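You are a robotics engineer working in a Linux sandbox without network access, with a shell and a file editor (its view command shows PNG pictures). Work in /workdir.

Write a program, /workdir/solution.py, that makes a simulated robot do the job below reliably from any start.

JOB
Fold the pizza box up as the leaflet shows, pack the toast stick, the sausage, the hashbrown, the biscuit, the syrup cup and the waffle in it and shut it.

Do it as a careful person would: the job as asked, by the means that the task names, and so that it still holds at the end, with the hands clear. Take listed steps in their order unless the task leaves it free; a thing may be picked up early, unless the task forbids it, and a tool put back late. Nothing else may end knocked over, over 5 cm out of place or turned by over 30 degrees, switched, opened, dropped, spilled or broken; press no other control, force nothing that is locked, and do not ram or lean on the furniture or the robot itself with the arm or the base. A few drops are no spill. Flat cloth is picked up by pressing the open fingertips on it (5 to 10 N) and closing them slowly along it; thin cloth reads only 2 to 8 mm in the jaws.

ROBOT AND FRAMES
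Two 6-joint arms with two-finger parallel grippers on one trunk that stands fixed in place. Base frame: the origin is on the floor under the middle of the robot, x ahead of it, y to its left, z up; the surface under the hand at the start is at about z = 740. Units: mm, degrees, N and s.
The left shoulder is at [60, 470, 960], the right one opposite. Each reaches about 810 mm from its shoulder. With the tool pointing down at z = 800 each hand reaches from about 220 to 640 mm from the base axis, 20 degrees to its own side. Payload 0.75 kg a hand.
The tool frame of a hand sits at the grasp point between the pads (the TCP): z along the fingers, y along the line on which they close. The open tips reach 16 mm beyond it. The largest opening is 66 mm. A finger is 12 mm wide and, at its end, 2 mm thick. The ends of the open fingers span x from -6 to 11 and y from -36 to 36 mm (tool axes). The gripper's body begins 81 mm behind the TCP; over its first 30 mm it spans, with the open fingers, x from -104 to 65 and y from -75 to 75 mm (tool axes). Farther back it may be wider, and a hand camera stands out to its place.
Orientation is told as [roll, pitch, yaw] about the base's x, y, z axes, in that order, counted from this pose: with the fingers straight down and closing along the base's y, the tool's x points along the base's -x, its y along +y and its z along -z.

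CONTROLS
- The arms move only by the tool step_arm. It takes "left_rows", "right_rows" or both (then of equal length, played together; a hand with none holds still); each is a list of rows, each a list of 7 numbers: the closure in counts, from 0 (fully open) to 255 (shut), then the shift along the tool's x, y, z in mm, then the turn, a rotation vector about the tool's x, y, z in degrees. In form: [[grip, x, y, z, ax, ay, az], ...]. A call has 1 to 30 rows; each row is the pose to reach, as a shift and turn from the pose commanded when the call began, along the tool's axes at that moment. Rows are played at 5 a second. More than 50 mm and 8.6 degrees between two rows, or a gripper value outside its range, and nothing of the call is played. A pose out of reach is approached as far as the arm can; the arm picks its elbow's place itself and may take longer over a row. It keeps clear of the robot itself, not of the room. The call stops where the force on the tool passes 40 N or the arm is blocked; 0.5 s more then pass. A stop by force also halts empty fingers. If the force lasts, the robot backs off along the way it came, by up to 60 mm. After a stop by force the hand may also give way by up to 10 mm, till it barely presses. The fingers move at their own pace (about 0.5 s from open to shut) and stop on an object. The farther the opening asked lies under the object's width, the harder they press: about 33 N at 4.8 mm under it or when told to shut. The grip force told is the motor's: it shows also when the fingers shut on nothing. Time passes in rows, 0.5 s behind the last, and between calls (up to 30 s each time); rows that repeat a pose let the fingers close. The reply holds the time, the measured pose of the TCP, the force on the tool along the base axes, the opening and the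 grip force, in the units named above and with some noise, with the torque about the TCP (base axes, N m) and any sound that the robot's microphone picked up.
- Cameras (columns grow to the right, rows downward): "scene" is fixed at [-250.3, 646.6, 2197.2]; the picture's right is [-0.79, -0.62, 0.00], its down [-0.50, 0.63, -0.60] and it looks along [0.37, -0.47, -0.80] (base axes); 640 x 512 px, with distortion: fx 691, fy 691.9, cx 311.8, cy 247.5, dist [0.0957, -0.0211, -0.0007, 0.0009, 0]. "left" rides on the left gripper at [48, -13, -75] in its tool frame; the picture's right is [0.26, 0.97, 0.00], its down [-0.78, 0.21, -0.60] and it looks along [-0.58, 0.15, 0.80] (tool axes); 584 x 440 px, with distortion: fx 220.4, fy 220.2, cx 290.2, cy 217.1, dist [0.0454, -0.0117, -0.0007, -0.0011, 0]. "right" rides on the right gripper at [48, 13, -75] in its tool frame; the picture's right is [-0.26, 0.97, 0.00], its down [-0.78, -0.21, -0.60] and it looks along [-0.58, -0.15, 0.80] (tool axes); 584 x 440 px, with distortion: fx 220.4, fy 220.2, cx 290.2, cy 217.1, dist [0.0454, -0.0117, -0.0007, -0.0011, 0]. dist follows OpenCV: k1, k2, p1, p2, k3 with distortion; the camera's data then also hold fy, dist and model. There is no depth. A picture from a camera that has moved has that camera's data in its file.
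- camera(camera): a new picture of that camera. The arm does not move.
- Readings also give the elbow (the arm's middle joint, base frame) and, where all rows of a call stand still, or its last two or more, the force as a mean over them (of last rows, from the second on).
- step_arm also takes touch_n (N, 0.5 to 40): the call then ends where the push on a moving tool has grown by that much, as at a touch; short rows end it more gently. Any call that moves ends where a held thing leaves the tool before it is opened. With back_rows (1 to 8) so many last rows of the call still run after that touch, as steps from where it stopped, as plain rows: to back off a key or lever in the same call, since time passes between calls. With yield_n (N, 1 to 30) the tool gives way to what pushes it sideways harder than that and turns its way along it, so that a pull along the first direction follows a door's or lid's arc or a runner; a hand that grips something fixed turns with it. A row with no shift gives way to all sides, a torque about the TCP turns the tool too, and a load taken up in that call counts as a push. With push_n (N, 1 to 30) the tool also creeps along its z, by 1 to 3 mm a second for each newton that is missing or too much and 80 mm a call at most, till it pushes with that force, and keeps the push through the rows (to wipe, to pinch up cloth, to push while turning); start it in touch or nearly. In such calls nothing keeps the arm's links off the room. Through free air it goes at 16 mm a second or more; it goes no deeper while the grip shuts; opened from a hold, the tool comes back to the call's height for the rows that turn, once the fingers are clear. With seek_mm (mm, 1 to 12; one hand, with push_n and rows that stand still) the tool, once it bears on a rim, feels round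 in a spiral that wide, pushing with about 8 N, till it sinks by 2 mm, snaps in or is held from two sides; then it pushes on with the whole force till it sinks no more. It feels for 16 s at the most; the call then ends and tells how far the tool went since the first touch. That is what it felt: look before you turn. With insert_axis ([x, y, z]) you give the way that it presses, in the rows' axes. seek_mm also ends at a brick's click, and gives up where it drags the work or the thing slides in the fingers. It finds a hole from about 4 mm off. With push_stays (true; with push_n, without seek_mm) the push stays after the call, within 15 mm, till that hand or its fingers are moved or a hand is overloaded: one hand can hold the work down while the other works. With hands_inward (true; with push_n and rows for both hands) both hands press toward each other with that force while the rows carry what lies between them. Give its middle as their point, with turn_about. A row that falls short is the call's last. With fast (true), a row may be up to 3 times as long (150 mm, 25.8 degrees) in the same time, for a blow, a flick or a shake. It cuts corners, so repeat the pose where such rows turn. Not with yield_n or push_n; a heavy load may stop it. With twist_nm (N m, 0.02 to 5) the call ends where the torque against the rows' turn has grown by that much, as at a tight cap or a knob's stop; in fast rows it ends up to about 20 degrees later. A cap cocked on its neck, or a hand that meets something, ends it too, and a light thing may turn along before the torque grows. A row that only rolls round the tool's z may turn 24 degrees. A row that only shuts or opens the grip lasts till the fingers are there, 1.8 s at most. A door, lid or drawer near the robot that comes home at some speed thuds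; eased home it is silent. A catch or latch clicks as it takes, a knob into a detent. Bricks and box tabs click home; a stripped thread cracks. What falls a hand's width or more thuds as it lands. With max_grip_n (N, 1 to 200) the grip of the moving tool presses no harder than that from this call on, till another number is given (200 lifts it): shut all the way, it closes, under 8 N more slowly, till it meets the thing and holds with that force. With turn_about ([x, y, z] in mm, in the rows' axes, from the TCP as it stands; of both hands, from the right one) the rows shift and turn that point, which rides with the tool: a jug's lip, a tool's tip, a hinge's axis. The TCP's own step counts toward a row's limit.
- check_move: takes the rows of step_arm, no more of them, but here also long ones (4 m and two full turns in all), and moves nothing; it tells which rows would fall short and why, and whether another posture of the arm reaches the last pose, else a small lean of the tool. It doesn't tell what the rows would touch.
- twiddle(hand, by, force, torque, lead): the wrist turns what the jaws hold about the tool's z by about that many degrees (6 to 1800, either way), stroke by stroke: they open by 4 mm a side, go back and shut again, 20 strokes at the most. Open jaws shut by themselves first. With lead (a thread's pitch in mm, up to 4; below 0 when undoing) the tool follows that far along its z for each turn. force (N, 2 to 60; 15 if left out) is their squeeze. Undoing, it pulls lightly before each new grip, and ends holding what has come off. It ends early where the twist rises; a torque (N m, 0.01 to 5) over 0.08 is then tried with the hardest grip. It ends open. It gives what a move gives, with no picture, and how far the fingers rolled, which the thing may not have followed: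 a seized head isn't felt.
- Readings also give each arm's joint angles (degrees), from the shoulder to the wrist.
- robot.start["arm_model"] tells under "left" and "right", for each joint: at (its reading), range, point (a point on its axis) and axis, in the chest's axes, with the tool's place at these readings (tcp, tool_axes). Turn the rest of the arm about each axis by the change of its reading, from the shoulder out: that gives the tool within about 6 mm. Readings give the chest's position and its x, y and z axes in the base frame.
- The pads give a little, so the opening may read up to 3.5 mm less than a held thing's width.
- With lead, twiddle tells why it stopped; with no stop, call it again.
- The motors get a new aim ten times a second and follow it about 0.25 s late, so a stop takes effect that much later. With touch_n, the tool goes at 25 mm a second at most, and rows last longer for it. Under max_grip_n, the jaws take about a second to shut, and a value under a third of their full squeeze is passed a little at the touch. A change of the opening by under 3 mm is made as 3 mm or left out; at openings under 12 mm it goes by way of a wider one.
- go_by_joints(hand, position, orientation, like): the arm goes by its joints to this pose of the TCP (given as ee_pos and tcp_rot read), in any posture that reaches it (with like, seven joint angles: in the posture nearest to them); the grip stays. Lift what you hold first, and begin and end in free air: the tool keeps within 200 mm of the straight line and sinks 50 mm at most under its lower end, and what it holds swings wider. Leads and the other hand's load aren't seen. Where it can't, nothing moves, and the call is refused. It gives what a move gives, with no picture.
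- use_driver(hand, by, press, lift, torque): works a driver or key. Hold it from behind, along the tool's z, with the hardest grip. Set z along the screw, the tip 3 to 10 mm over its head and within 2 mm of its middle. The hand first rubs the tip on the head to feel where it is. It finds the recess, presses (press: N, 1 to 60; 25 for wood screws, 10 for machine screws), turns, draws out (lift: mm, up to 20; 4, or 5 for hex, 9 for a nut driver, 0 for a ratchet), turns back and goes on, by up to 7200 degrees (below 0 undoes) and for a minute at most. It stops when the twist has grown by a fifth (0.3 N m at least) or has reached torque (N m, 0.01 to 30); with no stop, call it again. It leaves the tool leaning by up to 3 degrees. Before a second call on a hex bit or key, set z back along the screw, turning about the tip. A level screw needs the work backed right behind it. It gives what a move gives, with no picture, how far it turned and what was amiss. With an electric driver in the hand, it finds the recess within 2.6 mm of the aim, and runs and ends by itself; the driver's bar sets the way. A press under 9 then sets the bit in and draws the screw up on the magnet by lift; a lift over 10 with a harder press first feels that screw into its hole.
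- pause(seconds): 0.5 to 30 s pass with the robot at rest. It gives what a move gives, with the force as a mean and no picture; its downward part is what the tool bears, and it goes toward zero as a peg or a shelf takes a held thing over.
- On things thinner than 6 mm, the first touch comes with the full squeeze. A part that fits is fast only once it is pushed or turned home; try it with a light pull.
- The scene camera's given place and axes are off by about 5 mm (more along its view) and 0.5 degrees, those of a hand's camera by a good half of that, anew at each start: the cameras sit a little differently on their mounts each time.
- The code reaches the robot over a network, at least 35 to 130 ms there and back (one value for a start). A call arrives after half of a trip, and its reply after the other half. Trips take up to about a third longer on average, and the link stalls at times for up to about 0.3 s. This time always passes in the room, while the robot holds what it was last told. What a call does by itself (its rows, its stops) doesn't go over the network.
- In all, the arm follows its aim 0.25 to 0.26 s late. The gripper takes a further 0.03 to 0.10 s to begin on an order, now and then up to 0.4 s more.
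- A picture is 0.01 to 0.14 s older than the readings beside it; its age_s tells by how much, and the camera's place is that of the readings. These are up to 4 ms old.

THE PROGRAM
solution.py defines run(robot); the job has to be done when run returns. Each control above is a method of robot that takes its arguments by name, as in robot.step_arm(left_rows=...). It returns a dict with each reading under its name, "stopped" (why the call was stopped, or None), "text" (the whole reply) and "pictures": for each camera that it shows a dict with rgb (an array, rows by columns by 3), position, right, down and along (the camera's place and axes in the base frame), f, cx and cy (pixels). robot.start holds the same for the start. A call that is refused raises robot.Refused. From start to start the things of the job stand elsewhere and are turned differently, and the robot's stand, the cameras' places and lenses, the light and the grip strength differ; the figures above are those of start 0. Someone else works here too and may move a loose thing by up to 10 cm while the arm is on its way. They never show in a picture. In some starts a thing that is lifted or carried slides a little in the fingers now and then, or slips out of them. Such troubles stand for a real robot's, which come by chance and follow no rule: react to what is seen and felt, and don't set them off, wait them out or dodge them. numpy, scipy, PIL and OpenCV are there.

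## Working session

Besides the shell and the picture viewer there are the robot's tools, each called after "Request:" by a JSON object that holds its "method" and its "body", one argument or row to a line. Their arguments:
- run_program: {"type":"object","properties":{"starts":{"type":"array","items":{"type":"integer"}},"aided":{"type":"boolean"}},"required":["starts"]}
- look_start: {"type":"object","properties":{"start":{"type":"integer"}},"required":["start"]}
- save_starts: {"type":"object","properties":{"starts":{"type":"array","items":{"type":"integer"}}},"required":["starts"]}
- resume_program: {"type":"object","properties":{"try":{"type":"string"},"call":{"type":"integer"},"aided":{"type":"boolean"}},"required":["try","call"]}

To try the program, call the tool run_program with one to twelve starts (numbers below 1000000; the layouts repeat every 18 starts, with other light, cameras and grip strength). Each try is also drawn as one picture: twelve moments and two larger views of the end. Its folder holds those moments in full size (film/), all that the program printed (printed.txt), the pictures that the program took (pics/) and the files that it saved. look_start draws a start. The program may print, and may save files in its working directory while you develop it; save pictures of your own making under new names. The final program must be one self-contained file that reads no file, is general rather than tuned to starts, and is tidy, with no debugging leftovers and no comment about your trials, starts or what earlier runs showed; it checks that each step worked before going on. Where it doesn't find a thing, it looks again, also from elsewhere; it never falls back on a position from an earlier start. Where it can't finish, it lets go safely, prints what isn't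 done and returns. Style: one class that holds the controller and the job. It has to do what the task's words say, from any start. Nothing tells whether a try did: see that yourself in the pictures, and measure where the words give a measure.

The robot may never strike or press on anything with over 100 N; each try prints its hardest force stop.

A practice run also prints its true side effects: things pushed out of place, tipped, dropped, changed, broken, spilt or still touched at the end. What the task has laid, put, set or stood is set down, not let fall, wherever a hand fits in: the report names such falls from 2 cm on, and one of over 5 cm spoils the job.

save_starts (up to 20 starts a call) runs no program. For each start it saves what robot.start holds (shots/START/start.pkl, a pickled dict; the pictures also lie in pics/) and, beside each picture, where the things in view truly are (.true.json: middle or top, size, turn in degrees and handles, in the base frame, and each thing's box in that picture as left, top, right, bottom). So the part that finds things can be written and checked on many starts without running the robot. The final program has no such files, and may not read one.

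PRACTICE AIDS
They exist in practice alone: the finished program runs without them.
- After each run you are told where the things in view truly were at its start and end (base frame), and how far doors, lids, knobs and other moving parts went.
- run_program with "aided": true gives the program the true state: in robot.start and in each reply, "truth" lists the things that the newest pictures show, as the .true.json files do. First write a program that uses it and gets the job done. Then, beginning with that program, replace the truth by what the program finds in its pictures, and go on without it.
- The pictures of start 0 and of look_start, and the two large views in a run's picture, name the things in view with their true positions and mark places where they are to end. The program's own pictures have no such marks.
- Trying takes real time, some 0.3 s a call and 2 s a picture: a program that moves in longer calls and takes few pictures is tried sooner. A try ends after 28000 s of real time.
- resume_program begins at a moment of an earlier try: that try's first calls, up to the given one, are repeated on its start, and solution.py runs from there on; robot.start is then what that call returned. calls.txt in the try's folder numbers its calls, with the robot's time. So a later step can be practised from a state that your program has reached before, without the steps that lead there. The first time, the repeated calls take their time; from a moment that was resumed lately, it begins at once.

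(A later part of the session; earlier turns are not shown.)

```bash
cd /workdir; for r in runs/079_*; do echo "== $r"; grep -E 'RETRY|MARK stage' $r/log.txt | cut -c1-130 | awk '{printf "%s | ", $0} END {print ""}' | sed 's/MARK //g; s/  */ /g' | cut -c1-1500; done
```

```text
== runs/079_start234
[7 8s] stage1 call 7 | [18 35s] stage2 call 18 | [152 302s] stage3 call 152 | [207 484s] stage4 call 207 | [300 649s] RETRY fold_easiest the arm stopped short: stopped in row 2 (right hand): the force on the tool passed its limit at 40 N | [421 909s] stage5 call 421 | [625 1319s] stage6 call 625 | [687 1507s] stage7 call 687 | [862 1961s] RETRY pack_next the box isn't where it was | [871 1985s] RETRY pack_next the box isn't where it was | [880 2008s] RETRY pack_next the box isn't where it was | [889 2032s] RETRY pack_next the box isn't where it was | 
== runs/079_start235
[7 9s] stage1 call 7 | [18 37s] stage2 call 18 | [177 344s] stage3 call 177 | [185 362s] RETRY fold_easiest the arm stopped short: stopped in row 10 (right hand): the force on the tool passed its limit at 40 | [217 466s] RETRY fold_easiest the arm stopped short: stopped in row 10 (right hand): the force on the tool passed its limit at 40 | [248 568s] stage4 call 248 | [427 938s] stage5 call 427 | [646 1382s] stage6 call 646 | [701 1565s] stage7 call 701 | [877 2042s] stage8 call 877 | [914 2141s] RETRY shut the lid doesn't stay shut | [951 2233s] RETRY shut the lid doesn't stay shut | [989 2327s] RETRY shut the lid doesn't stay shut | 
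== runs/079_start236
[7 8s] stage1 call 7 | [18 37s] stage2 call 18 | [150 298s] stage3 call 150 | [200 471s] stage4 call 200 | [264 593s] RETRY fold_easiest the arm stopped short: stopped in row 7 (right hand): the force on the tool passed its limit at 40 N | [419 902s] stage5 call 419 | [626 1323s] stage6 call 626 | [687 1512s] stage7 call 687 | [934 2150s] RETRY pack_next the box isn't where it was | [943 2174s] stage8 call 943 | [982 2274s] stage9 call 982 | 
== runs/079_start242
[7 8s] stage1 call 7 | [18 36s] stage2 call 18 | [157 309s] stage3 call 157 | [181 389s] RETRY fold_easiest the arm stopped short: stopped in row 2 (right hand): the force on the tool passed its limit at 40 N | [208 474s] RETRY fold_easiest the arm stopped short: stopped in row 2 (right hand): the force on the tool passed its limit at 40 N | [222 517s] RETRY fold_easiest the arm stopped short: stopped in row 1 (right hand): the force on the tool passed its limit at 40 N | [256 621s] stage4 call 256 | [358 829s] RETRY close_front the left hand's camera doesn't see the box | [431 1001s] stage5 call 431 | [613 1366s] stage6 call 613 | [671 1547s] stage7 call 671 | [764 1822s] RETRY pack_next the arm stopped short: stopped in row 6 (left hand): the held thing left the tool; the commanded pose | [832 2000s] RETRY pack_next the box isn't where it was | [841 2024s] RETRY pack_next the box isn't where it was | [850 2048s] RETRY pack_next the box isn't where it was | [859 2072s] RETRY pack_next the box isn't where it was | 
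== runs/079_start243
[7 8s] stage1 call 7 | [18 36s] stage2 call 18 | [147 290s] stage3 call 147 | [157 311s] RETRY fold_easiest the arm stopped short: stopped in row 12 (right hand): the force on the tool passed its limit at 40 | [172 354s] RETRY fold_easiest the arm stopped short: stopped in row 2 (right hand): the force on the tool passed its limit at 40 N | [196 421s] RETRY fold_easiest the arm stopped short: stopped in row 12 (right hand): the force on the tool passed its limit at 40 | [209 462s] RETRY fold_easiest the arm stopped short: stopped in row 2 (right hand): the force on the tool passed its limit at 40 N | [233 528s] RETRY fold_easiest the arm stopped short: stopped in row 9 (right hand): the force on the tool passed its limit at 40 N | [250 572s] RETRY fold_easiest the arm stopped short: stopped in row 2 (right hand): the force on the tool passed its limit at 40 N | [279 661s] RETRY fold_easiest the arm stopped short: stopped in row 2 (right hand): the force on the tool passed its limit at 40 N | [295 709s] stage4 call 295 | [520 1162s] stage5 call 520 | [717 1543s] stage6 call 717 | [775 1725s] stage7 call 775 | [962 2198s] RETRY pack_next the box isn't where it was | [971 2222s] RETRY pack_next the box isn't where it was | [980 2245s] RETRY pack_next the box isn't where it was | [989 2268s] RETRY pack_next the box isn't where it was | 
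== runs/079_start247
[7 8s] stage1 call 7 | [18 35s] stage2 call 18 | [310 587s] RETRY fold_easiest the far panel doesn't stand | [386 759s] stage3 call 386 | [441 941s] stage4 call 441 | [622 1287s] RETRY close_front the arm stopped short: stopped in row 6 (right hand): the force on the tool passed its limit at 40 N | [699 1453s] stage5 call 699 | [968 1978s] RETRY fold_easiest the near wing panel doesn't stand | [1257 2529s] stage6 call 1257 | [1317 2712s] stage7 call 1317 | [1351 2785s] RETRY pack_next the arm stopped short: stopped in row 3 (right hand): the held thing left the tool; the commanded pos | [1603 3335s] stage8 call 1603 | 
== runs/079_start248
[7 8s] stage1 call 7 | [18 36s] stage2 call 18 | [63 112s] RETRY fold_easiest the arm stopped short: stopped in row 3 (right hand): the force on the tool passed its limit at 40 N | [170 334s] stage3 call 170 | [226 520s] stage4 call 226 | [447 987s] RETRY close_front the front wall's tabs aren't in their slots | [523 1147s] stage5 call 523 | [725 1552s] stage6 call 725 | [757 1662s] RETRY fold_back the wing isn't between the fingers | [816 1848s] stage7 call 816 | [1037 2432s] stage8 call 1037 | [1078 2531s] stage9 call 1078 | 
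== runs/079_start255
[7 8s] stage1 call 7 | [18 36s] stage2 call 18 | [153 308s] stage3 call 153 | [163 328s] RETRY fold_easiest the arm stopped short: stopped in row 10 (right hand): the force on the tool passed its limit at 40 | [224 519s] stage4 call 224 | [467 996s] stage5 call 467 | [671 1406s] RETRY fold_easiest the arm stopped short: stopped in row 2 (right hand): the force on the tool passed its limit at 45 | [695 1450s] stage6 call 695 | [758 1637s] stage7 call 758 | [976 2181s] RETRY pack_next the box isn't where it was | [985 2204s] RETRY pack_next the box isn't where it was | [994 2227s] RETRY pack_next the box isn't where it was | [1003 2250s] RETRY pack_next the box isn't where it was | 
== runs/079_start259
[7 7s] stage1 call 7 | [18 36s] stage2 call 18 | [166 327s] stage3 call 166 | [211 487s] stage4 call 211 | [416 889s] stage5 call 416 | [612 1280s] stage6 call 612 | [672 1465s] stage7 call 672 | [883 2001s] stage8 call 883 | [925 2104s] stage9 call 925 | 
== runs/079_start262
[7 8s] stage1 call 7 | [18 36s] stage2 call 18 | [144 292s] stage3 call 144 | [180 406s] RETRY fold_easiest the arm stopped short: stopped in row 11 (right hand): the force on the tool passed its limit at 40 | [212 510s] stage4 call 212 | [382 855s] RETRY close_front the front wall isn't up | [391 878s] RETRY close_front the box can't be found | [413 936s] RETRY close_front the left hand doesn't get under the front wall | [432 985s] RETRY close_front the left hand doesn't get under the front wall | [448 1030s] RETRY close_front the left hand doesn't get under the front wall | 
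== runs/079_start264
[7 8s] stage1 call 7 | [18 36s] stage2 call 18 | [174 339s] stage3 call 174 | [207 440s] RETRY fold_easiest the arm stopped short: stopped in row 9 (right hand): the force on the tool passed its limit at 40 N | [235 529s] stage4 call 235 | [434 934s] stage5 call 434 | [725 1474s] RETRY fold_easiest the far wing panel doesn't stand | [862 1744s] stage6 call 862 | [919 1925s] stage7 call 919 | [1154 2511s] RETRY pack_next the box isn't where it was | [1163 2531s] stage8 call 1163 | [1204 2633s] RETRY shut the box can't be found | [1210 2650s] RETRY shut the box can't be found | [1216 2668s] RETRY shut the box can't be found | 
== runs/079_start268
[7 9s] stage1 call 7 | [18 38s] stage2 call 18 | [158 320s] stage3 call 158 | [212 503s] stage4 call 212 | [424 938s] stage5 call 424 | [611 1328s] stage6 call 611 | [668 1511s] stage7 call 668 | [889 2125s] RETRY pack_next the box isn't where it was | [897 2148s] RETRY pack_next the box isn't where it was | [905 2171s] RETRY pack_next the box isn't where it was | [913 2194s] RETRY pack_next the box isn't where it was | 
```

```bash
cd /workdir; cat src/c_vision.py
```

```text
    # ------------------------------------------------------------------ seeing

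    def shoot(self, name):
        """A new picture, with the joint angles and the mount of the camera that took it."""
        picture = dict(self.call("camera", camera=name)["pictures"][name], name=name)
        picture["rgb"] = tinted(picture["rgb"], self.gains.get(name, 1))
        if name in HANDS:
            tip, tool = self.read_pose(name)
            picture["joints"] = self.read_joints(name)
            picture["mount"] = ((picture["position"] - tip) @ tool, tool.T @ camera_axes(picture))
        else:
            picture["arms"] = [np.concatenate(part) for part in zip(*(arm_balls(hand, self.joints(hand), OPEN) for hand in HANDS))]
        return picture

    def camera_pose(self, picture, state=None):
        """The camera's true place and axes."""
        state = self.state if state is None else state
        name = picture["name"]
        if name == "scene":
            return picture["position"] + state[SCENE][:3], turn(state[SCENE][3:]) @ camera_axes(picture)
        tip, tool = forward(name, picture["joints"] + state[JOINTS[name]])
        tool = turn(state[WOBBLE][3:]) @ tool @ turn(state[MOUNT[name]])
        place, axes = picture["mount"]
        return tip + state[WOBBLE][:3] + tool @ (place + self.camera_shift[name]), tool @ axes

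    def project(self, picture, points, state=None):
        place, axes = self.camera_pose(picture, state)
        return pixels(picture, (points - place) @ axes)

    def sight_fingers(self, pictures):
        """Finds how a hand's camera sits, from the edges of the open fingers in its pictures."""
        lines = []
        for s in (-1, 1):
            lines += [((2.5, 33 * s, 0), (-3.5, 33 * s, 0), Z), ((-5.6, 33 * s, -4.7), (-9.6, 33 * s, -57.7), -X),
                      ((6.05, 37.6 * s, -4.7), (10.9, 46.9 * s, -27.7), Y * s)]
        points = np.concatenate([np.linspace(a, b, 8) for a, b, _ in lines])
        ways = np.repeat([unit(vec(*b) - vec(*a)) for a, b, _ in lines], 8, 0)
        outs = np.repeat([out for _, _, out in lines], 8, 0)
        first = pictures[0]
        red = np.mean([cv2.GaussianBlur(p["rgb"][..., 0].astype(np.float32), (0, 0), 0.7) for p in pictures], 0)
        place, axes = first["mount"]
        shift = vec(0, 0, -1.7)

        def seen(offset, at=points):
            return pixels(first, (at - place - offset) @ axes)

        for span in (18, 10, 5, 3):
            spot = seen(shift)
            normal = unit(seen(shift, points + ways) - spot)[:, ::-1] * [-1, 1]
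            normal *= np.sign(((seen(shift, points + outs) - spot) * normal).sum(1))[:, None]
            steps = np.arange(-span - 2, span + 2.01, 0.25)
            line = sample(red, spot[:, None] + steps[:, None] * normal[:, None])
            rise = (line[:, 12:-4] - line[:, 4:-12]) / (line[:, :-16] + 30)
            found = rise.max(1) > 0.25
            target = spot + steps[8:-8][rise.argmax(1), None] * normal
            for _ in range(5):
                miss = ((target - seen(shift)) * normal).sum(1)
                slope = np.stack([((seen(shift + d) - seen(shift)) * normal).sum(1) for d in np.eye(3)], 1)
                weight = found / (1 + (miss / max(0.5, span / 5)) ** 2)
                shift = shift + np.linalg.solve(slope.T @ (slope * weight[:, None]) + np.eye(3) / 50,
                                                slope.T @ (weight * miss) - shift / 50)
        self.camera_shift[first["name"]] = shift

    def learn_colours(self, pictures):
        """Balances a camera's white on the card, in these pictures too, and notes the colour of the table's wood."""
        name = pictures[0]["name"]
        card = np.concatenate([p["rgb"][self.silhouette(p, self.state, PANELS) > 0] for p in pictures]).astype(float)
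        card = card[(card.min(1) > 70) & (card.max(1) < 250) & (card[:, 0] < 1.6 * card[:, 2])]
        if len(card) < 500:
            raise Failed(f"the {name} camera doesn't see the box")
        gains = CARD_COLOUR * np.median(card[:, 1:2] / card, 0)
        self.gains[name] = self.gains.get(name, 1) * gains
        for picture in pictures:
            picture["rgb"] = tinted(picture["rgb"], gains)
        colours = np.array([self.colours(picture["rgb"], 1.5) for picture in pictures])
        wooden = (colours[..., 0] > 0.25) & (colours[..., 1] > 0.3) & (colours[..., 2] > np.log(50))
        self.wood[name] = np.median(colours[wooden], 0)

    def calibrate(self, pictures):
        """Learns how a hand and its camera sit, from views of the box."""
        self.sight_fingers(pictures)
        self.learn_colours(pictures)
        good = 0
        for picture in pictures:
            with suppress(Failed):
                self.observe(picture)
                good += 1
        if good < 3:
            raise Failed(f"the {pictures[0]['name']} hand's camera doesn't see the box")

    def top_view(self, picture, height, corner, size, scale):
        """The picture as seen from straight above at that height; rows run along x, columns along y."""
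        x, y = np.meshgrid(*(corner[i] + np.arange(0, size[i], scale) for i in (0, 1)), indexing="ij")
        place, axes = self.camera_pose(picture)
        points = (np.stack([x, y, np.full_like(x, height)], -1) - place) @ axes
        spot = pixels(picture, points).astype(np.float32)
        spot[np.hypot(points[..., 0], points[..., 1]) > 1.8 * points[..., 2]] = -9
        return cv2.remap(picture["rgb"], spot[..., 0], spot[..., 1], cv2.INTER_LINEAR)

    def find_blank(self, picture):
        """The best match of the flat blank anywhere on the table: its score and the box's pose."""
        corner, scale, half = vec(-250, -1150), 5.0, 72
        view = self.top_view(picture, TABLE + CARD, corner, (1400, 2100), scale).astype(np.float32)
        warmth = np.log((view[..., 0] + 8) / (view[..., 2] + 8))
        card = ((warmth < 0.42) & (view[..., 2] > 85)).astype(np.float32)
        wood = ((warmth > 0.55) & (view[..., 0] > 60)).astype(np.float32)
        middle = vec(0, -90, 0)
        best = (-1,)
        for yaw in range(-180, 180, 3):
            shape = np.zeros((2 * half + 1,) * 2, np.uint8)
            for *_, outline in PANELS.values():
                points = (np.c_[outline, np.zeros(len(outline))] - middle) @ turn(Z * yaw).T / scale + half
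                cv2.fillPoly(shape, [np.round(points[:, 1::-1]).astype(np.int32)], 1)
            rim = cv2.dilate(shape, np.ones((7, 7))) - shape
            score = cv2.matchTemplate(card - wood, np.float32(shape / shape.sum() - 0.5 * rim / rim.sum()),
                                      cv2.TM_CCORR) / 1.5
            row, column = np.unravel_index(score.argmax(), score.shape)
            best = max(best, (score.max(), yaw, row, column))
        score, yaw, row, column = best
        return score, vec(*corner + (vec(row, column) + half) * scale - (turn(Z * yaw) @ middle)[:2], yaw)

    def map_table(self, pictures):
        """Maps how far each place lies from the table's rim and from the things that stand on it."""
        shape = tuple(int(size / MAP_STEP) for size in MAP_SIZE)
        places = np.dstack([*np.indices(shape) * MAP_STEP + MAP_CORNER[:, None, None], np.full(shape, TABLE)])
        blank, unseen = np.zeros(shape, np.uint8), np.ones(shape, bool)
        for *_, outline in PANELS.values():
            corners = np.array([self.at(x, y, 0)[:2] for x, y in outline])
            cv2.fillPoly(blank, [np.int32((corners - MAP_CORNER)[:, ::-1] / MAP_STEP + 0.5)], 1)
        around = cv2.dilate(blank, np.ones((21, 21))) > blank
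        table = cv2.dilate(blank, np.ones((5, 5)))
        for picture in pictures:
            view = self.top_view(picture, TABLE, MAP_CORNER, MAP_SIZE, MAP_STEP)
            red, green, blue = cv2.split(cv2.GaussianBlur(view.astype(np.float32), (0, 0), 0.7) + 8)
            hue, warmth = np.log(red / green), np.log(red / blue)
            usual = around & (warmth > PALE)
            light = np.log(red / np.median(red[usual]))  # glare makes wood paler, but also lighter
            table |= ((warmth > PALE) & (warmth + 2 * excess(light) > 0.65 * np.median(warmth[usual])) & (light > -0.5)
                      & (np.abs(hue - np.median(hue[usual])) < 0.17 + excess(light) / 3))
            eye, (middles, radii) = self.camera_pose(picture)[0], picture["arms"]
            aside = ((middles - eye) ** 2).sum(1) - (unit(places - eye) @ (middles - eye).T) ** 2
            unseen &= (aside < (radii + 20) ** 2).any(-1) | (cv2.erode(view.max(-1), np.ones((5, 5))) == 0)
        parts = cv2.connectedComponents(cv2.morphologyEx(table, cv2.MORPH_OPEN, np.ones((7, 7))))[1]
        table = parts == np.median(parts[blank > 0])
        free = table | unseen & (depth_map(table) > -70)
        free[:int(np.median(table[:, blank.any(0)].argmax(0))) + 6] = True
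        self.room, self.support = depth_map(free), depth_map(table)

    def forget(self, where, spread):
        """Widens the doubt about a part of the state."""
        index = np.atleast_1d(np.arange(STATE_SIZE)[where])
        self.covariance[index, index] += np.square(spread)

    def assume(self, name, angle, spread):
        """Takes a fold to be at an angle, whatever was thought of it."""
        self.covariance[FOLD[name], :] = self.covariance[:, FOLD[name]] = 0
        self.state[FOLD[name]] = angle
        self.forget(FOLD[name], spread)

    def edge_points(self, state, local):
        poses = panel_poses(state)
        points = np.zeros_like(local)
        for name, (rotation, shift) in poses.items():
            mine = EDGE_PANEL == name
            points[mine] = local[mine] @ rotation.T + shift
        return points

    def hidden(self, eye, points, state):
        """Which of the box's edge points don't show: on a flat crease, or behind a food or another panel."""
        covered = (EDGE_FOLD >= 0) & (state[EDGE_FOLD] < 60)
        for name, pose in self.things.items():
            if name in PACKING:
                size, corner = THINGS[name][:2]
                for height in (pose[2] + 3, pose[2] + size[2]):
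                    share = (height - eye[2]) / (points[:, 2] - eye[2])
                    hit = (eye + (points - eye) * share[:, None] - pose[:3]) @ turn(Z * pose[3])
                    covered |= (share > 0) & (share < 1.05) & (outline_distance(hit, size, corner) < 8)
        for name, (rotation, shift) in panel_poses(state).items():
            a, b = (eye - shift) @ rotation - Z * CARD / 2, (points - shift) @ rotation - Z * CARD / 2
            crosses = (a[2] * b[:, 2] < 0) & (np.abs(b[:, 2]) > CARD / 2 + 0.5) & (EDGE_PANEL != name)
            outline = np.float32(PANELS[name][3])
            for i in np.flatnonzero(crosses & ~covered):
                hit = a + (b[i] - a) * a[2] / (a[2] - b[i, 2])
                covered[i] = cv2.pointPolygonTest(outline, (hit[0], hit[1]), True) > -3
        return covered

    @staticmethod
    def tints(picture):
        """The picture's blue, in which card is bright, and its warmth, in which wood is."""
        rgb = cv2.GaussianBlur(picture["rgb"].astype(np.float32), (0, 0), 0.7)
        return rgb[..., 2], np.log((rgb[..., 0] + 8) / (rgb[..., 2] + 8))

    def search(self, picture, panels, step):
        """The state with the box moved, by some steps of that many mm, to where its outline best parts card from wood."""
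        blue, warmth = self.tints(picture)
        card, wood = (warmth < PALE) & (blue > 55), warmth > WARM
        eye, axes = self.camera_pose(picture)
        points = self.edge_points(self.state, EDGE_PLACE + Z * CARD / 2)
        out = self.edge_points(self.state, EDGE_PLACE + Z * CARD / 2 + EDGE_OUT) - points
        pick = np.flatnonzero(~self.hidden(eye, points, self.state) & np.isin(EDGE_PANEL, panels))[::2]
        ray = unit(points - eye)
        out = unit(out - ray * (out * ray).sum(1, keepdims=True))
        margin = (0.7 * step + 2 * np.linalg.norm(points - eye, axis=1) / picture["f"])[:, None]
        steps = np.arange(-10, 11)
        shifts = np.stack(np.meshgrid(steps, steps, [0]), -1).reshape(-1, 1, 3)
        middle, best = self.at(0, 0, 0), (-np.inf,)
        for yaw in np.arange(-8, 9) * 0.35 * step:
            spots = []
            for side in (-1, 1):
                moved = ((points + side * margin * out)[pick] - middle) @ turn(Z * yaw).T + middle + shifts * step
                ahead = (moved - eye) @ axes
                spot = np.round(pixels(picture, ahead)).astype(int)
                inside = np.all((spot >= 0) & (spot < card.shape[::-1]), -1) & in_view(ahead)
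                spots.append((spot[..., 1] * inside, spot[..., 0] * inside))
            score = ((card[spots[0]] & wood[spots[1]]).sum(1) - 0.5 * (wood[spots[0]] & inside).sum(1)
                     - 0.5 * np.linalg.norm(shifts[:, 0], axis=1) - 1.5 * abs(yaw) / step)
            best = max(best, (score.max(), *shifts[score.argmax(), 0, :2] * step, yaw))
        state = self.state.copy()
        state[BOX] += best[1:]
        return state

    def silhouette(self, picture, state, panels):
        """The part of the picture that these panels cover, less a narrow rim."""
        eye, axes = self.camera_pose(picture, state)
        poses, mask = panel_poses(state), np.zeros(picture["rgb"].shape[:2], np.uint8)
        for name in panels:
            corners, (rotation, shift) = np.array(PANELS[name][3]), poses[name]
            rim = np.concatenate(np.linspace(corners, np.roll(corners, -1, 0), 12, axis=1))
            ahead = (rim @ rotation[:, :2].T + shift - eye) @ axes
            if in_view(ahead).sum() > 2:
                cv2.fillPoly(mask, [np.int32(pixels(picture, ahead[in_view(ahead)]) + 0.5)], 1)
        return np.float32(cv2.erode(mask, np.ones((5, 5))))

    def fit_edges(self, picture, state, prior, panels):
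        """Fits the state, from a guess, to the cut edges of these panels."""
        blue, warmth = self.tints(picture)
        trust = np.linalg.inv(self.covariance)
        loose = np.diag(self.covariance) > 1e-4
        for limit in (24, 14, 8, 5, 3, 3):
            eye, axes = self.camera_pose(picture, state)
            floor = self.edge_points(state, EDGE_PLACE)
            up = self.edge_points(state, EDGE_PLACE + Z) - floor
            local = EDGE_PLACE + np.outer(((eye - floor) * up).sum(1) > 0, Z * CARD)

            def seen(state, at=local):
                return self.project(picture, self.edge_points(state, at), state)

            spot = seen(state)
            normal = unit(seen(state, local + EDGE_WAY) - spot)[:, ::-1] * [-1, 1]
            normal *= np.sign(((seen(state, local + EDGE_OUT) - spot) * normal).sum(1))[:, None]
            slope = np.zeros((len(spot), STATE_SIZE))
            slope[:, loose] = np.stack([((seen(state + d) - spot) * normal).sum(1) / 0.01
                                        for d in np.eye(STATE_SIZE)[loose] * 0.01], 1)
            points = self.edge_points(state, local)
            visible = (np.isin(EDGE_PANEL, panels) & in_view((points - eye) @ axes) & ~self.hidden(eye, points, state)
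                       & np.all((spot > 4) & (spot < vec(*blue.shape[::-1]) - 5), 1))
            doubt = np.sqrt(np.einsum("ij,jk,ik->i", slope, self.covariance, slope))
            span = np.minimum(limit, 3 + 3 * doubt)[:, None]
            steps = np.arange(-limit - 4, limit + 4.01, 0.5)
            where = spot[:, None] + steps[:, None] * normal[:, None]
            b, w = sample(blue, where), sample(warmth, where)
            steps = steps[8:-8]
            fall = b[:, 6:-10] - b[:, 10:-6]
            card_ends = (w[:, 2:-14] < PALE) & (b[:, 2:-14] > 55) & (np.maximum(w[:, 13:-3], w[:, 16:]) > w[:, 2:-14] + 0.25)
            score = fall * card_ends * (np.abs(steps) <= span) * (1 - 0.3 * (steps / span) ** 2)
            k, i = score[:, 1:-1].argmax(1) + 1, np.arange(len(spot))
            before, peak, after = fall[i, k - 1], fall[i, k], fall[i, k + 1]
            usable = visible & (score[i, k] > 12) & (peak >= before) & (peak >= after)
            miss = steps[k] + 0.25 * (before - after) / np.minimum(before - 2 * peak + after, -1e-6)
            step = np.zeros(STATE_SIZE)
            for round_ in range(6):
                noise = max(0.5, limit / (3 + 1.5 * round_))
                weight = usable * 0.2 / noise ** 2 / (1 + ((miss - slope @ step) / noise) ** 2) ** 2
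                posterior = np.linalg.inv(slope.T @ (slope * weight[:, None]) + trust)
                step = posterior @ (slope.T @ (weight * miss) - trust @ (state - prior))
            state = state + step
        wrong = (visible & (w[:, :6].min(1) > WARM) & (b[:, :6].min(1) > 15)
                 & (sample(self.silhouette(picture, state, panels), where[:, 2]) > 0.5))
        return Fit(state, (posterior + posterior.T) / 2, (usable & (np.abs(miss - slope @ step) < 1.2)).sum(), wrong.sum())

    def observe(self, picture, least=16):
        """Corrects the state by a picture of the box, trying several guesses where the doubt is wide. The foods
        in the box go along."""
        self.state[WOBBLE] = 0
        self.covariance[WOBBLE, :] = self.covariance[:, WOBBLE] = 0
        self.forget(WOBBLE, [0.7, 0.7, 0.7, 0.2, 0.2, 0.2])
        for index in FOLD.values():  # a standing panel may have crept
            if self.state[index] > 20 and self.covariance[index, index] > FIXED:
                self.covariance[index, index] = max(self.covariance[index, index], 5)
        doubt = np.sqrt(np.diag(self.covariance))
        unsure = [name for name in CREASES if doubt[FOLD[name]] > 10]
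        panels = [name for name in PANELS if not any(name in family(other) for other in unsure)]
        guesses = [self.state] + [self.search(picture, panels, step)
                                  for step, least in ((3.5, 1), (11.0, 10)) if doubt[BOX][2] > least]

        def best_of(fits):
            return max(fits, key=lambda fit: fit.right - fit.wrong - SURPRISE * (
                (fit.state - self.state) @ np.linalg.solve(self.covariance, fit.state - self.state)))

        best = known = best_of(self.fit_edges(picture, guess, self.state, panels) for guess in guesses)
        for name in unsure:
            panels += [name] + [other for other in family(name) if other not in unsure]
            folds, angles = (LID, LID_POSES) if name == "lid" else ([FOLD[name]], [[0], [35], [65], [90]])
            guesses = np.tile([best.state, self.state], (len(angles) + 1, 1, 1))
            guesses[1:, :, folds] = np.array(angles)[:, None]
            best = best_of(self.fit_edges(picture, guess, prior, panels) for guess, prior in guesses)
        self.seen(picture, best)
        for fit in (best, known):
            if fit.right >= least + 3 * fit.wrong:
                inside = {name: (self.local(pose[:3]), pose[3] - self.state[BOX][2])
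                          for name, pose in self.things.items() if name in PACKING and pose[2] == TABLE + CARD}
                self.state, self.covariance = fit.state, fit.covariance
                self.things.update({name: vec(*self.at(*place), yaw + self.state[BOX][2]) for name, (place, yaw) in inside.items()})
                return
        raise Failed("the box isn't where it was")

    # ------------------------------------------------------------------ the box's frame

    def at(self, x, y, z):
        """A point of the box's frame in the base frame."""
        return turn(Z * self.state[BOX][2]) @ vec(x, y, z) + vec(*self.state[BOX][:2], TABLE)

    def way(self, x, y, z):
        return turn(Z * self.state[BOX][2]) @ vec(x, y, z)

    def local(self, point):
        return (point - self.at(0, 0, 0)) @ turn(Z * self.state[BOX][2])

    def tool(self, along, closing):
        """Tool axes with the fingers along one direction of the box's frame, closing along another."""
        z = unit(self.way(*along))
        x = unit(np.cross(self.way(*closing), z))
        return np.array([x, np.cross(z, x), z]).T
```

```bash
cd /workdir; cat src/c_wplace.py; cat src/z_dev.py
```

```text
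    # ------------------------------------------------------------------ finding the box and moving it

    def look(self, camera="right", least=16):
        self.observe(self.shoot(camera), least)

    def angle(self, name):
        """A fold's angle; 0 while it is in doubt."""
        return self.state[FOLD[name]] * (self.covariance[FOLD[name], FOLD[name]] < 7 ** 2)

    def disturb(self, name, angle):
        """Notes that a panel is being worked on, and should end at about that angle."""
        self.assume(name, angle, 11)
        self.forget(BOX, [5, 5, 2])
        for other in CREASES:
            self.forget(FOLD[other], 3 * (self.state[FOLD[other]] > 20) * (name in family(other)))

    def park(self, hand):
        if np.linalg.norm(self.pose(hand)[0] - PARKED[hand]) > 30:
            self.travel(hand, PARKED[hand], DOWN, OPEN)

    @staticmethod
    def handy(tip):
        """The nearest place to this one at which the upright right hand can hover."""
        radial = (tip - SHOULDER["right"]) * [1, 1, 0]
        return tip + X * excess(BEAM + 115 - tip[0]) - unit(radial) * excess(np.linalg.norm(radial) - 520)

    def view(self, point, heading):
        """Brings the right hand near a point of the box's frame, with its camera turned about that way."""
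        tip = self.handy(self.at(*point))
        tools = (turn(Z * (self.state[BOX][2] + heading + extra)) @ DOWN for extra in (0, 20, -20, 40, -40))
        tool = next((tool for tool in tools if self.reaches("right", tip, tool, 6)), DOWN)
        self.travel("right", tip, tool, OPEN)

    def relocate(self):
        """Finds the box anew. The right hand's camera has the first look while the lid lies flat."""
        flat = self.state[FOLD["back"]] < 15
        self.park("left")
        self.forget(BOX, [40, 40, 12])
        for camera in ("right", "scene")[::1 if flat else -1]:
            if camera == "scene":
                self.park("right")
            else:
                self.view((10, -80, 210 if flat else 260), 0)
            with suppress(Failed):
                return self.look(camera, least=55)
        raise Failed("the box can't be found")

    def best_place(self, costs, bother):
        """Among poses of the box, the one at which one of these ways of doing a step costs least.

        A cost is a function of `spot`, which tells where a point of the box lies in each pose; moving the box
        at all costs `bother`.
        Returns the pose, the side wall by which to move the box there, and the best way's index.
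        """
        walls = [side for side in SIDES if self.angle(side) > 66]
        steps = np.arange(-20, 21) * 12.0
        moves = np.stack(np.meshgrid(steps, steps, np.arange(-10, 11) * 6.0 if walls else [0.0]), -1).reshape(-1, 3)
        moving = moves.any(1)

        def spot(x, y, share=1.0):
            poses = self.state[BOX] + moves * share
            cos, sin = np.cos(np.radians(poses[:, 2])), np.sin(np.radians(poses[:, 2]))
            return poses[:, :2] + np.stack([cos * x - sin * y, sin * x + cos * y], -1)

        edges = self.local(self.edge_points(self.state, EDGE_PLACE))
        front, standing = max(edges[:, 1].max(), 104) + 2, edges[edges[:, 2] > 15][::6, :2]
        rim = np.concatenate([np.linspace(a, b, 8) for s in (1, -1) for a, b in (
            ((0, front), (s * 95, front)), ((s * 95, front), (s * 150, min(front - 45, 150))),
            ((s * 150, min(front - 45, 150)), (s * 150, -100)), ((s * 150, -100), (s * 136, -325)),
            ((s * 136, -325), (s * 40, -395)))])
        room, *midway = (np.min([on_map(self.room, spot(*point, share)) for point in rim], 0)
                         for share in (1, 0.35, 0.7))
        tightest = np.min([room, *midway], 0)
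        total = (3 * moving * excess(18 - room) + 30 * excess(min(room[~moving][0] - 3, 8) - tightest)
                 + 3 * excess(60 - np.minimum(*(on_map(self.support, spot(0, y)) for y in (0, -160))))
                 + excess(110 - np.min([spot(*point)[:, 0] for point in rim[::4]], 0))
                 + 3 * excess(BEAM - 15 - np.min([spot(*point)[:, 0] for point in [(0, 0), *standing]], 0))
                 + 1.5 * excess(np.abs(wrap(self.state[BOX][2] + moves[:, 2] + 8)) - 52)
                 + bother * moving + 0.04 * np.linalg.norm(moves * [1, 1, 3], axis=1))
        handles = np.array([self.upright_cost(spot(SIDES[side] * 99, -30), 90) + self.upright_cost(
            spot(SIDES[side] * 99, -30, 0), 90) for side in walls] or [0 * total])
        ways = np.array([cost(spot) for cost in costs])
        total += handles.min(0) * moving + ways.min(0)
        best = total.argmin()
        self.log("place", moves[best], round(total[best]), round(ways[:, best].min()), "now", round(total[~moving][0]), "room", round(room[best]))
        return self.state[BOX] + moves[best], walls and walls[handles[:, best].argmin()], ways[:, best].argmin()

    @staticmethod
    def upright_cost(places, span):
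        """The cost of working at these places with the right hand upright, when it is that wide."""
        reach = np.linalg.norm(places - SHOULDER["right"][:2], axis=-1)
        return 2 * (excess(BEAM + span - places[:, 0]) + excess(reach - 555) + excess(250 - reach))

    def crease_cost(self, name, along, spot):
        """The cost of raising a panel there. The arm is stiffest across its own plane, and a push
        within that plane changes the force on the pin."""
        _, point, axis, _ = PANELS[name]
        origin, axis, out = point + np.abs(axis[:2]) * along, axis[:2], np.cross(Z, axis)[:2]
        radial = spot(*origin) - SHOULDER["right"][:2]
        reach = np.linalg.norm(radial, axis=1)
        cosine = np.clip((radial * (spot(*origin + out) - spot(*origin))).sum(1) / reach, -1, 1)
        angle = np.degrees(np.arccos(cosine))
        margin = np.minimum(
            np.interp(angle, [0, 15, 30, 45, 105, 120, 135, 180], [450, 490, 525, 535, 500, 450, 410, 395]) - reach,
            reach - np.interp(angle, [0, 30, 60, 120, 180], [320, 260, 220, 230, 300]))
        nearest = np.min([spot(*origin + out * a + axis * b)[:, 0] for a, b in (
            (105, 30), (105, -30), (25, 110), (25, -110), (-150, 60), (-150, -60))], 0)
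        return (22000 * np.abs(cosine) / reach + 2 * excess(20 - margin) + 2 * excess(BEAM + 5 - nearest)
                + 3 * excess(20 - on_map(self.support, spot(*origin + out * 60))))

    def make_room(self, *costs):
        """Slides the box to where one of these ways of doing a step is easiest; tells which."""
        for count in range(4):
            goal, wall, way = self.best_place(costs, 16 + 14 * count)
            if count == 3 or np.array_equal(goal, self.state[BOX]):
                return way
            if wall:
                self.shift(wall, goal)
            else:
                self.drag(goal)
            self.relocate()

    def drag(self, goal):
        """Presses both fingertips on the middle of the flat blank and slides it to a place."""
        way = vec(*(goal - self.state[BOX])[:2], 0)
        start, tool = self.at(0, -85, CARD), self.tool(-Z, Y)
        self.travel("right", start + Z * 10, tool, OPEN)
        self.press("right", (start, tool, OPEN), 7)
        before = self.pose("right")[0]
        self.bear("right", [(start + way * 1.15, tool, OPEN)], unit(way) * 2.5 - Z * 7, speed=8, rows=7)
        self.state[BOX][:2] += 0.87 * (self.pose("right")[0] - before)[:2]
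        self.move("right", (self.pose("right")[0] + Z * 10, tool), speed=5)

    def shift(self, side, goal):
        """Takes a side wall between the fingers and slides the box to a pose."""
        start = self.state[BOX].copy()

        def pose(place, height, sense, width):
            axes = turn(Z * place[2])
            return (vec(*place[:2], TABLE + height) + axes @ vec(SIDES[side] * 99, -30, 0),
                    axes @ turn(Z * 90 * sense) @ DOWN, width)

        sense = min((1, -1), key=lambda sense: self.strain("right", [pose(p, 28, sense, 0) for p in (start, goal)]))
        self.travel("right", *pose(start, 28, sense, 50))
        self.squeeze = 200.0
        self.grip("right", 0, rows=2)
        if not 0.8 < self.opening() < 5:
            self.disturb(side, 60)
            raise Failed("the side wall isn't between the fingers")
        before = self.pose("right")
        count = 1 + int(abs(goal[2] - start[2]) / 4)
        self.move("right", *[pose(start + (goal - start) * k / count, 29, sense, 0) for k in range(1, count + 1)],
                  speed=16)
        after = self.pose("right")
        yaw = turn_of(after[1] @ before[1].T)[2]
        self.state[BOX] = [*(after[0] + turn(Z * yaw) @ (self.at(0, 0, 0) - before[0]))[:2], start[2] + yaw]
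        self.grip("right", 50, rows=2)
        self.squared.add(side)
        if self.angle(side) < 86:
            self.assume(side, 86, 2)

import pickle, traceback, time
PEEK = True
np.set_printoptions(suppress=True, precision=1, linewidth=220)
NAMES = {"pizza box front wall": "front", "pizza box wall top": "top", "pizza box inner wall": "inner",
         "pizza box back wall": "back", "pizza box lid": "lid", "pizza box lid flap": "flap"}
for a_, b_ in (("left", "far"), ("right", "near")):
    NAMES.update({f"pizza box {a_} side": b_, f"pizza box {a_} front ear": b_ + " front ear",
                  f"pizza box {a_} back ear": b_ + " back ear", f"pizza box {a_} lid wing": b_ + " wing"})
SHORT = {n: "".join(w[0] for w in n.split()).upper() if " " in n else n for n in CREASES}


def overlay(job, picture, path):
    im = picture["rgb"].copy()
    k = 2
    im = cv2.resize(im, None, fx=k, fy=k, interpolation=cv2.INTER_CUBIC)
    eye, axes = job.camera_pose(picture)
    pts = job.edge_points(job.state, EDGE_PLACE + Z * 1.5)
    ah = (pts - eye) @ axes
    ok = (np.hypot(ah[:, 0], ah[:, 1]) < 1.9 * ah[:, 2]) & ~job.hidden(eye, pts, job.state)
    for u in job.project(picture, pts)[ok]:
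        if np.abs(u).max() < 2000:
            cv2.circle(im, tuple(np.round((u + .5) * k - .5).astype(int)), 1, (255, 0, 0), -1)
    cv2.imwrite(path, im[..., ::-1])


class Dev(PizzaBoxJob):
    def __init__(self, robot, resume=None):
        super().__init__(robot)
        self.calls, self.truth, self.shots = 0, {}, 0
        if resume:
            marks = [pickle.load(open(path, "rb")) for path in resume]
            self.__dict__.update(min(marks, key=lambda m: abs(m["reading"]["time_s"] - robot.start.get("time_s", 0))
                                     + np.abs(vec(*m["reading"]["right_ee_pos"]) - robot.start.get("right_ee_pos", 0)).sum()))
            self.reading = robot.start if "left_ee_pos" in robot.start else self.reading
        self.robot = robot
        self.take_truth(robot.start)
        self.logfile = open("log.txt", "w", buffering=1)

    def take_truth(self, reply):
        for t in reply.get("truth", []):
            self.truth[t["name"]] = dict(t, call=self.calls)

    def log(self, *a):
        print(f"[{self.calls} {self.reading['time_s']:.0f}s]", *a, file=self.logfile)

    def call(self, control, **arguments):
        reply = super().call(control, **arguments)
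        self.calls += 1
        if self.reading['time_s'] > 3400: raise TimeoutError
        self.take_truth(reply)
        if control == "step_arm":
            self.datafile = getattr(self, "datafile", None) or open("data.pkl", "wb")
            pickle.dump(({k: v for k, v in reply.items() if k.startswith(("left", "right", "time"))}, arguments, dict(self.command),
                         dict(self.aim), dict(self.force), dict(self.trend), self.state[:12].copy()), self.datafile); self.datafile.flush()
        extra = [l for l in reply["text"].split("\n") if not l.startswith(("left", "right", "chest", "time", "taken", "stops so far"))]
        if extra:
            self.log("NOTE", extra)
        return reply

    def shoot(self, name):
        picture = super().shoot(name)
        self.shots += 1
        self.last_picture = picture
        pickle.dump((picture, self.state.copy(), self.covariance.copy(), self.camera_shift, dict(self.truth), self.calls),
                    open(f"shot{self.calls:04d}.pkl", "wb"))
        return picture

    def mark(self, name):
        d = {k: v for k, v in self.__dict__.items() if k not in ("robot", "logfile", "datafile", "send", "hook", "last_picture", "outside_")}
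        pickle.dump(d, open(f"mark_{name}.pkl", "wb"))
        self.log("MARK", name, "call", self.calls)

    def hook(self, *a):
        pass

    def angles(self):
        return {NAMES[n]: t["now"] for n, t in self.truth.items() if n in NAMES and t["call"] == self.calls}

    def true_box(self):
        t = self.truth["pizza box"]
        return vec(*t["centre"][:2], wrap(t["yaw"] - 180))

    def tell(self, label, hand="right"):
        p, r = self.pose(hand)
        t = self.truth.get("pizza box")
        self.log(label, "tip", self.local(p), "err", self.local(p) - self.local(forward(hand, self.aim[hand])[0]),
                 "w", self.reading[hand + "_width"], "gf", self.reading[hand + "_gripper_force"],
                 "F", vec(*self.reading[hand + "_contact_force"]) @ turn(Z * self.state[BOX][2]),
                 "box", t and (*map(int, t["centre"]), int(wrap(t["yaw"] - 180)), t["tilt"]),
                 " ".join(f"{SHORT[n]}={a:.0f}" for n, a in self.angles().items() if abs(a) > 0.7))

    def peek(self, label, camera="right"):
        if PEEK and not self.angles():
            self.snap(camera, label.replace(" ", "_"))
        self.tell(label)

    def sync(self, camera="scene"):
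        """dev: take box pose and folds from the truth"""
        if camera: self.shoot(camera)
        a = self.angles()
        for n, v in a.items():
            self.state[FOLD[n]] = v
        s = self.state.copy(); s[BOX] = self.true_box()
        self.state[BOX] = s[BOX] + vec(0, -3, -0.6)
        self.log("sync", self.state[BOX], {SHORT[n]: round(v) for n, v in a.items() if abs(v) > 1})

    def observe(self, picture, *a, **k):
        if getattr(self, "cheat", False):
            for n, t in self.truth.items():
                if n in NAMES:
                    i = FOLD[NAMES[n]]
                    self.state[i] = t["now"]; self.covariance[i, :] = self.covariance[:, i] = 0; self.covariance[i, i] = 0.5
        return super().observe(picture, *a, **k)

    def seen(self, picture, fit):
        keep, self.state = self.state, fit.state
        overlay(self, picture, f"ov_{self.calls:04d}_look.png")
        sd = np.sqrt(np.diag(fit.covariance))
        self.log("look", picture["name"], f"{fit.right}/{fit.wrong}", "d", self.state[BOX] - self.true_box() if self.truth else self.state[BOX],
                 " ".join(f"{SHORT[n]}={self.state[FOLD[n]]:.0f}~{sd[FOLD[n]]:.0f}/{self.angles().get(n, np.nan):.0f}" for n in CREASES
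                          if sd[FOLD[n]] > 5 or np.sqrt(self.covariance[FOLD[n], FOLD[n]]) > 5 or abs(self.angles().get(n, self.state[FOLD[n]]) - self.state[FOLD[n]]) > 3))
        self.state = keep

    def spotted(self, name, picture, score, pose):
        t = self.truth.get(name)
        self.log("spot", name, picture["name"], f"{score:.2f}", "at", self.local(pose[:3]), int(wrap(pose[3] - self.state[BOX][2], 180)),
                 *(("err", pose[:2] - t["centre"][:2], round(pose[2] - t["foot_top_z"][0], 1), int(wrap(pose[3] - t["yaw"], symmetry(name))), "tilt", t["tilt"], "" if t["call"] == self.calls else "old") if t else ()))

    def snap(self, camera, name=None):
        picture = self.shoot(camera)
        keep = self.state.copy()
        for n, a in self.angles().items():
            self.state[FOLD[n]] = a
        overlay(self, picture, f"ov_{self.calls:04d}_{name or camera}.png")
        self.state = keep
        return picture


def run(robot):
    job = Dev(robot, RESUME)
    try:
        experiment(job)
    except Exception:
        job.log(traceback.format_exc())
        print(traceback.format_exc()[-120:])
    job.mark("end")


def slow(j, every=1):
    """dev: log every few rows"""
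    def send(batch, send=j.send):
        n = send(batch[:every])
        h = next(iter(batch[0]))
        p, r = j.pose(h); w = j.reading[h + "_width"]; t = j.truth["pizza box"]
        j.log("   row", j.local(p - r[:, 1] * w / 2), j.local(p + r[:, 1] * w / 2), "w", w, "cmd %.1f" % batch[n - 1][h][2], "gf", j.reading[h + "_gripper_force"],
              "F", vec(*j.reading[h + "_contact_force"]) @ turn(Z * j.state[BOX][2]), t["centre"], t["tilt"],
              " ".join(f"{SHORT[n]}={a:.0f}" for n, a in j.angles().items() if abs(a) > 0.7))
        return n
    j.send = send
```

```bash
cd /workdir; for r in 234 242 243 255 268; do echo "== $r"; grep -E 'look' runs/079_start$r/log.txt | tail -4 | cut -c1-170; done; echo; for r in 235 264 236 248 259; do echo "== $r"; awk '/MARK stage8/{f=1} f' runs/079_start$r/log.txt | grep -E 'look|released|RETRY' | head -9 | cut -c1-230; done
```

```text
== 234
[880 2008s] look left 38/8 d [-3.1  3.2  0.2] 
[885 2020s] look scene 193/0 d [-1.5  1.4  0.2] flap=75~1/70
[886 2020s] look scene 182/0 d [-1.4  1.3  0.2] flap=75~1/70
[889 2032s] look left 45/8 d [-3.4  3.2  0.1] 
== 242
[850 2048s] look left 21/40 d [ 3.9 -2.6  0.6] top=83~0/79
[855 2060s] look scene 223/12 d [ 0.8 -1.8 -0.1] lid=36~2/30 flap=75~1/70
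[856 2060s] look scene 222/12 d [ 0.7 -1.8 -0.1] lid=36~2/30 flap=75~1/70
[859 2072s] look left 17/44 d [ 5.2 -2.6  0.2] top=83~0/79
== 243
[980 2245s] look left 59/15 d [ 0.3 -1.1 -0.1] top=83~0/79 NBE=90~2/96
[985 2257s] look scene 165/1 d [ 0.8 -0.2  0.1] flap=71~1/66
[986 2257s] look scene 164/3 d [ 0.9 -0.2  0. ] flap=71~1/66
[989 2268s] look left 61/14 d [ 0.2 -1.1 -0.1] top=83~0/79 NBE=90~2/96
== 255
[994 2227s] look left 39/27 d [-8.   4.9  2.6] top=83~0/78 inner=97~0/101
[999 2239s] look scene 186/3 d [-2.7  5.8  0.1] 
[1000 2239s] look scene 206/3 d [-2.8  5.8  0.1] 
[1003 2250s] look left 39/24 d [-7.9  4.7  2.6] top=83~0/78 inner=97~0/101
== 268
[905 2171s] look left 46/6 d [-1.6  3.1  0.7] top=83~0/78 inner=97~0/101
[909 2182s] look scene 223/6 d [-3.9 -1.3 -0.2] 
[910 2182s] look scene 220/6 d [-3.9 -1.2 -0.2] 
[913 2194s] look left 45/7 d [-1.9  3.3  0.7] top=83~0/78 inner=97~0/101

== 235
[879 2055s] look left 42/48 d [-5.8 -3.5 -0.4] 
[911 2130s] released tip [ -1.8 -17.2 158.9] err [-1.8  2.8 -1.1] w 0.0 gf 0.2 F [-0.2  0.3 -0.9] box (390, -11, 741, 1, 0) front=90 top=80 inner=99 back=90 FW=95 flap=89 lid=92 NW=91
[914 2141s] look scene 147/4 d [-2.  -2.  -0.4] back=82~1/nan lid=84~2/nan
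[914 2141s] RETRY shut the lid doesn't stay shut
[915 2141s] look scene 160/3 d [-2.8 -2.  -0.4] 
[917 2151s] look left 46/47 d [-2.8 -3.4 -0.5] back=83~1/90 lid=86~2/92 flap=71~2/89 NBE=93~3/90
[948 2222s] released tip [ -0.3 -17.8 160.6] err [-0.3  2.2  0.6] w 0.0 gf 0.1 F [-0.6 -0.6 -0.9] box (390, -11, 741, 1, 0) near=90 front=90 top=80 inner=99 NBE=90 back=90 FW=95 flap=88 lid=92 NW=91 FBE=90 far=90
[951 2233s] look scene 162/2 d [-2.3 -2.1 -0.4] back=82~1/nan lid=84~2/nan
[951 2233s] RETRY shut the lid doesn't stay shut
== 264
[1165 2540s] look left 40/63 d [-5.4  0.5  0.1] top=83~0/78 inner=97~0/102
[1199 2615s] released tip [ -1.6 -19.8 158.8] err [-1.6  0.2 -1.2] w 0.0 gf 0.0 F [-0.1  0.6  0.6] box (388, -136, 741, 5, 0) near=90 top=77 front=90 inner=102 FFE=90 flap=86 NW=91 lid=94 far=90
[1202 2626s] look scene 44/0 d [-12.2  -5.    2.6] back=89~7/nan lid=89~5/nan
[1204 2633s] look right 59/25 d [-15.2   0.   -0.2] top=83~0/77 inner=97~0/102 back=86~7/88 lid=81~7/94 flap=61~2/86
[1204 2633s] RETRY shut the box can't be found
[1208 2643s] look scene 46/5 d [-9.  29.4 -1.1] back=88~6/nan lid=96~5/nan
[1210 2650s] look right 60/25 d [-14.4  -0.2  -0.2] top=83~0/77 inner=97~0/102 back=87~7/88 lid=80~7/94 flap=61~2/86
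[1210 2650s] RETRY shut the box can't be found
[1214 2661s] look scene 47/0 d [-12.2  -5.3   2.6] back=89~7/nan lid=88~5/nan
== 236
[945 2186s] look left 49/59 d [-1.9  4.  -0.3] top=83~0/79
[979 2264s] released tip [ -4.  -19.6 157.7] err [-4.   0.4 -2.3] w 0.0 gf 0.0 F [ 1.5 -0.  -0.5] box (367, -101, 741, 0, 0) front=90 top=79 inner=100 back=90 flap=88 lid=92 FFE=90
[982 2274s] look scene 141/0 d [-1.7  2.5  0.6] back=88~1/nan lid=96~1/nan
== 248
[1039 2442s] look left 30/14 d [-1.9 -1.  -1.1] top=83~0/78 inner=97~0/101
[1075 2521s] released tip [ -1.6 -17.4 159.1] err [-1.6  2.6 -0.9] w 0.6 gf 0.1 F [ 0.1 -0.5  0. ] box (363, -139, 741, 16, 0) front=90 top=78 inner=101 back=88 flap=87 FW=97 lid=93 FFE=90
[1078 2531s] look scene 184/0 d [-1.5  0.4 -0.8] back=84~1/nan lid=99~1/nan
== 259
[885 2014s] look left 53/7 d [-7.8 -9.8 -0.8] top=83~0/80
[922 2093s] released tip [ -2.4 -17.7 160.7] err [-2.4  2.3  0.7] w 0.0 gf 12.6 F [-0.2  0.9  0.4] box (383, -52, 741, 7, 0) front=90 top=80 inner=100 FFE=90 NFE=90 flap=89 lid=91
[925 2104s] look scene 115/1 d [-2.   9.2  0.1] back=91~3/nan lid=89~3/nan
```

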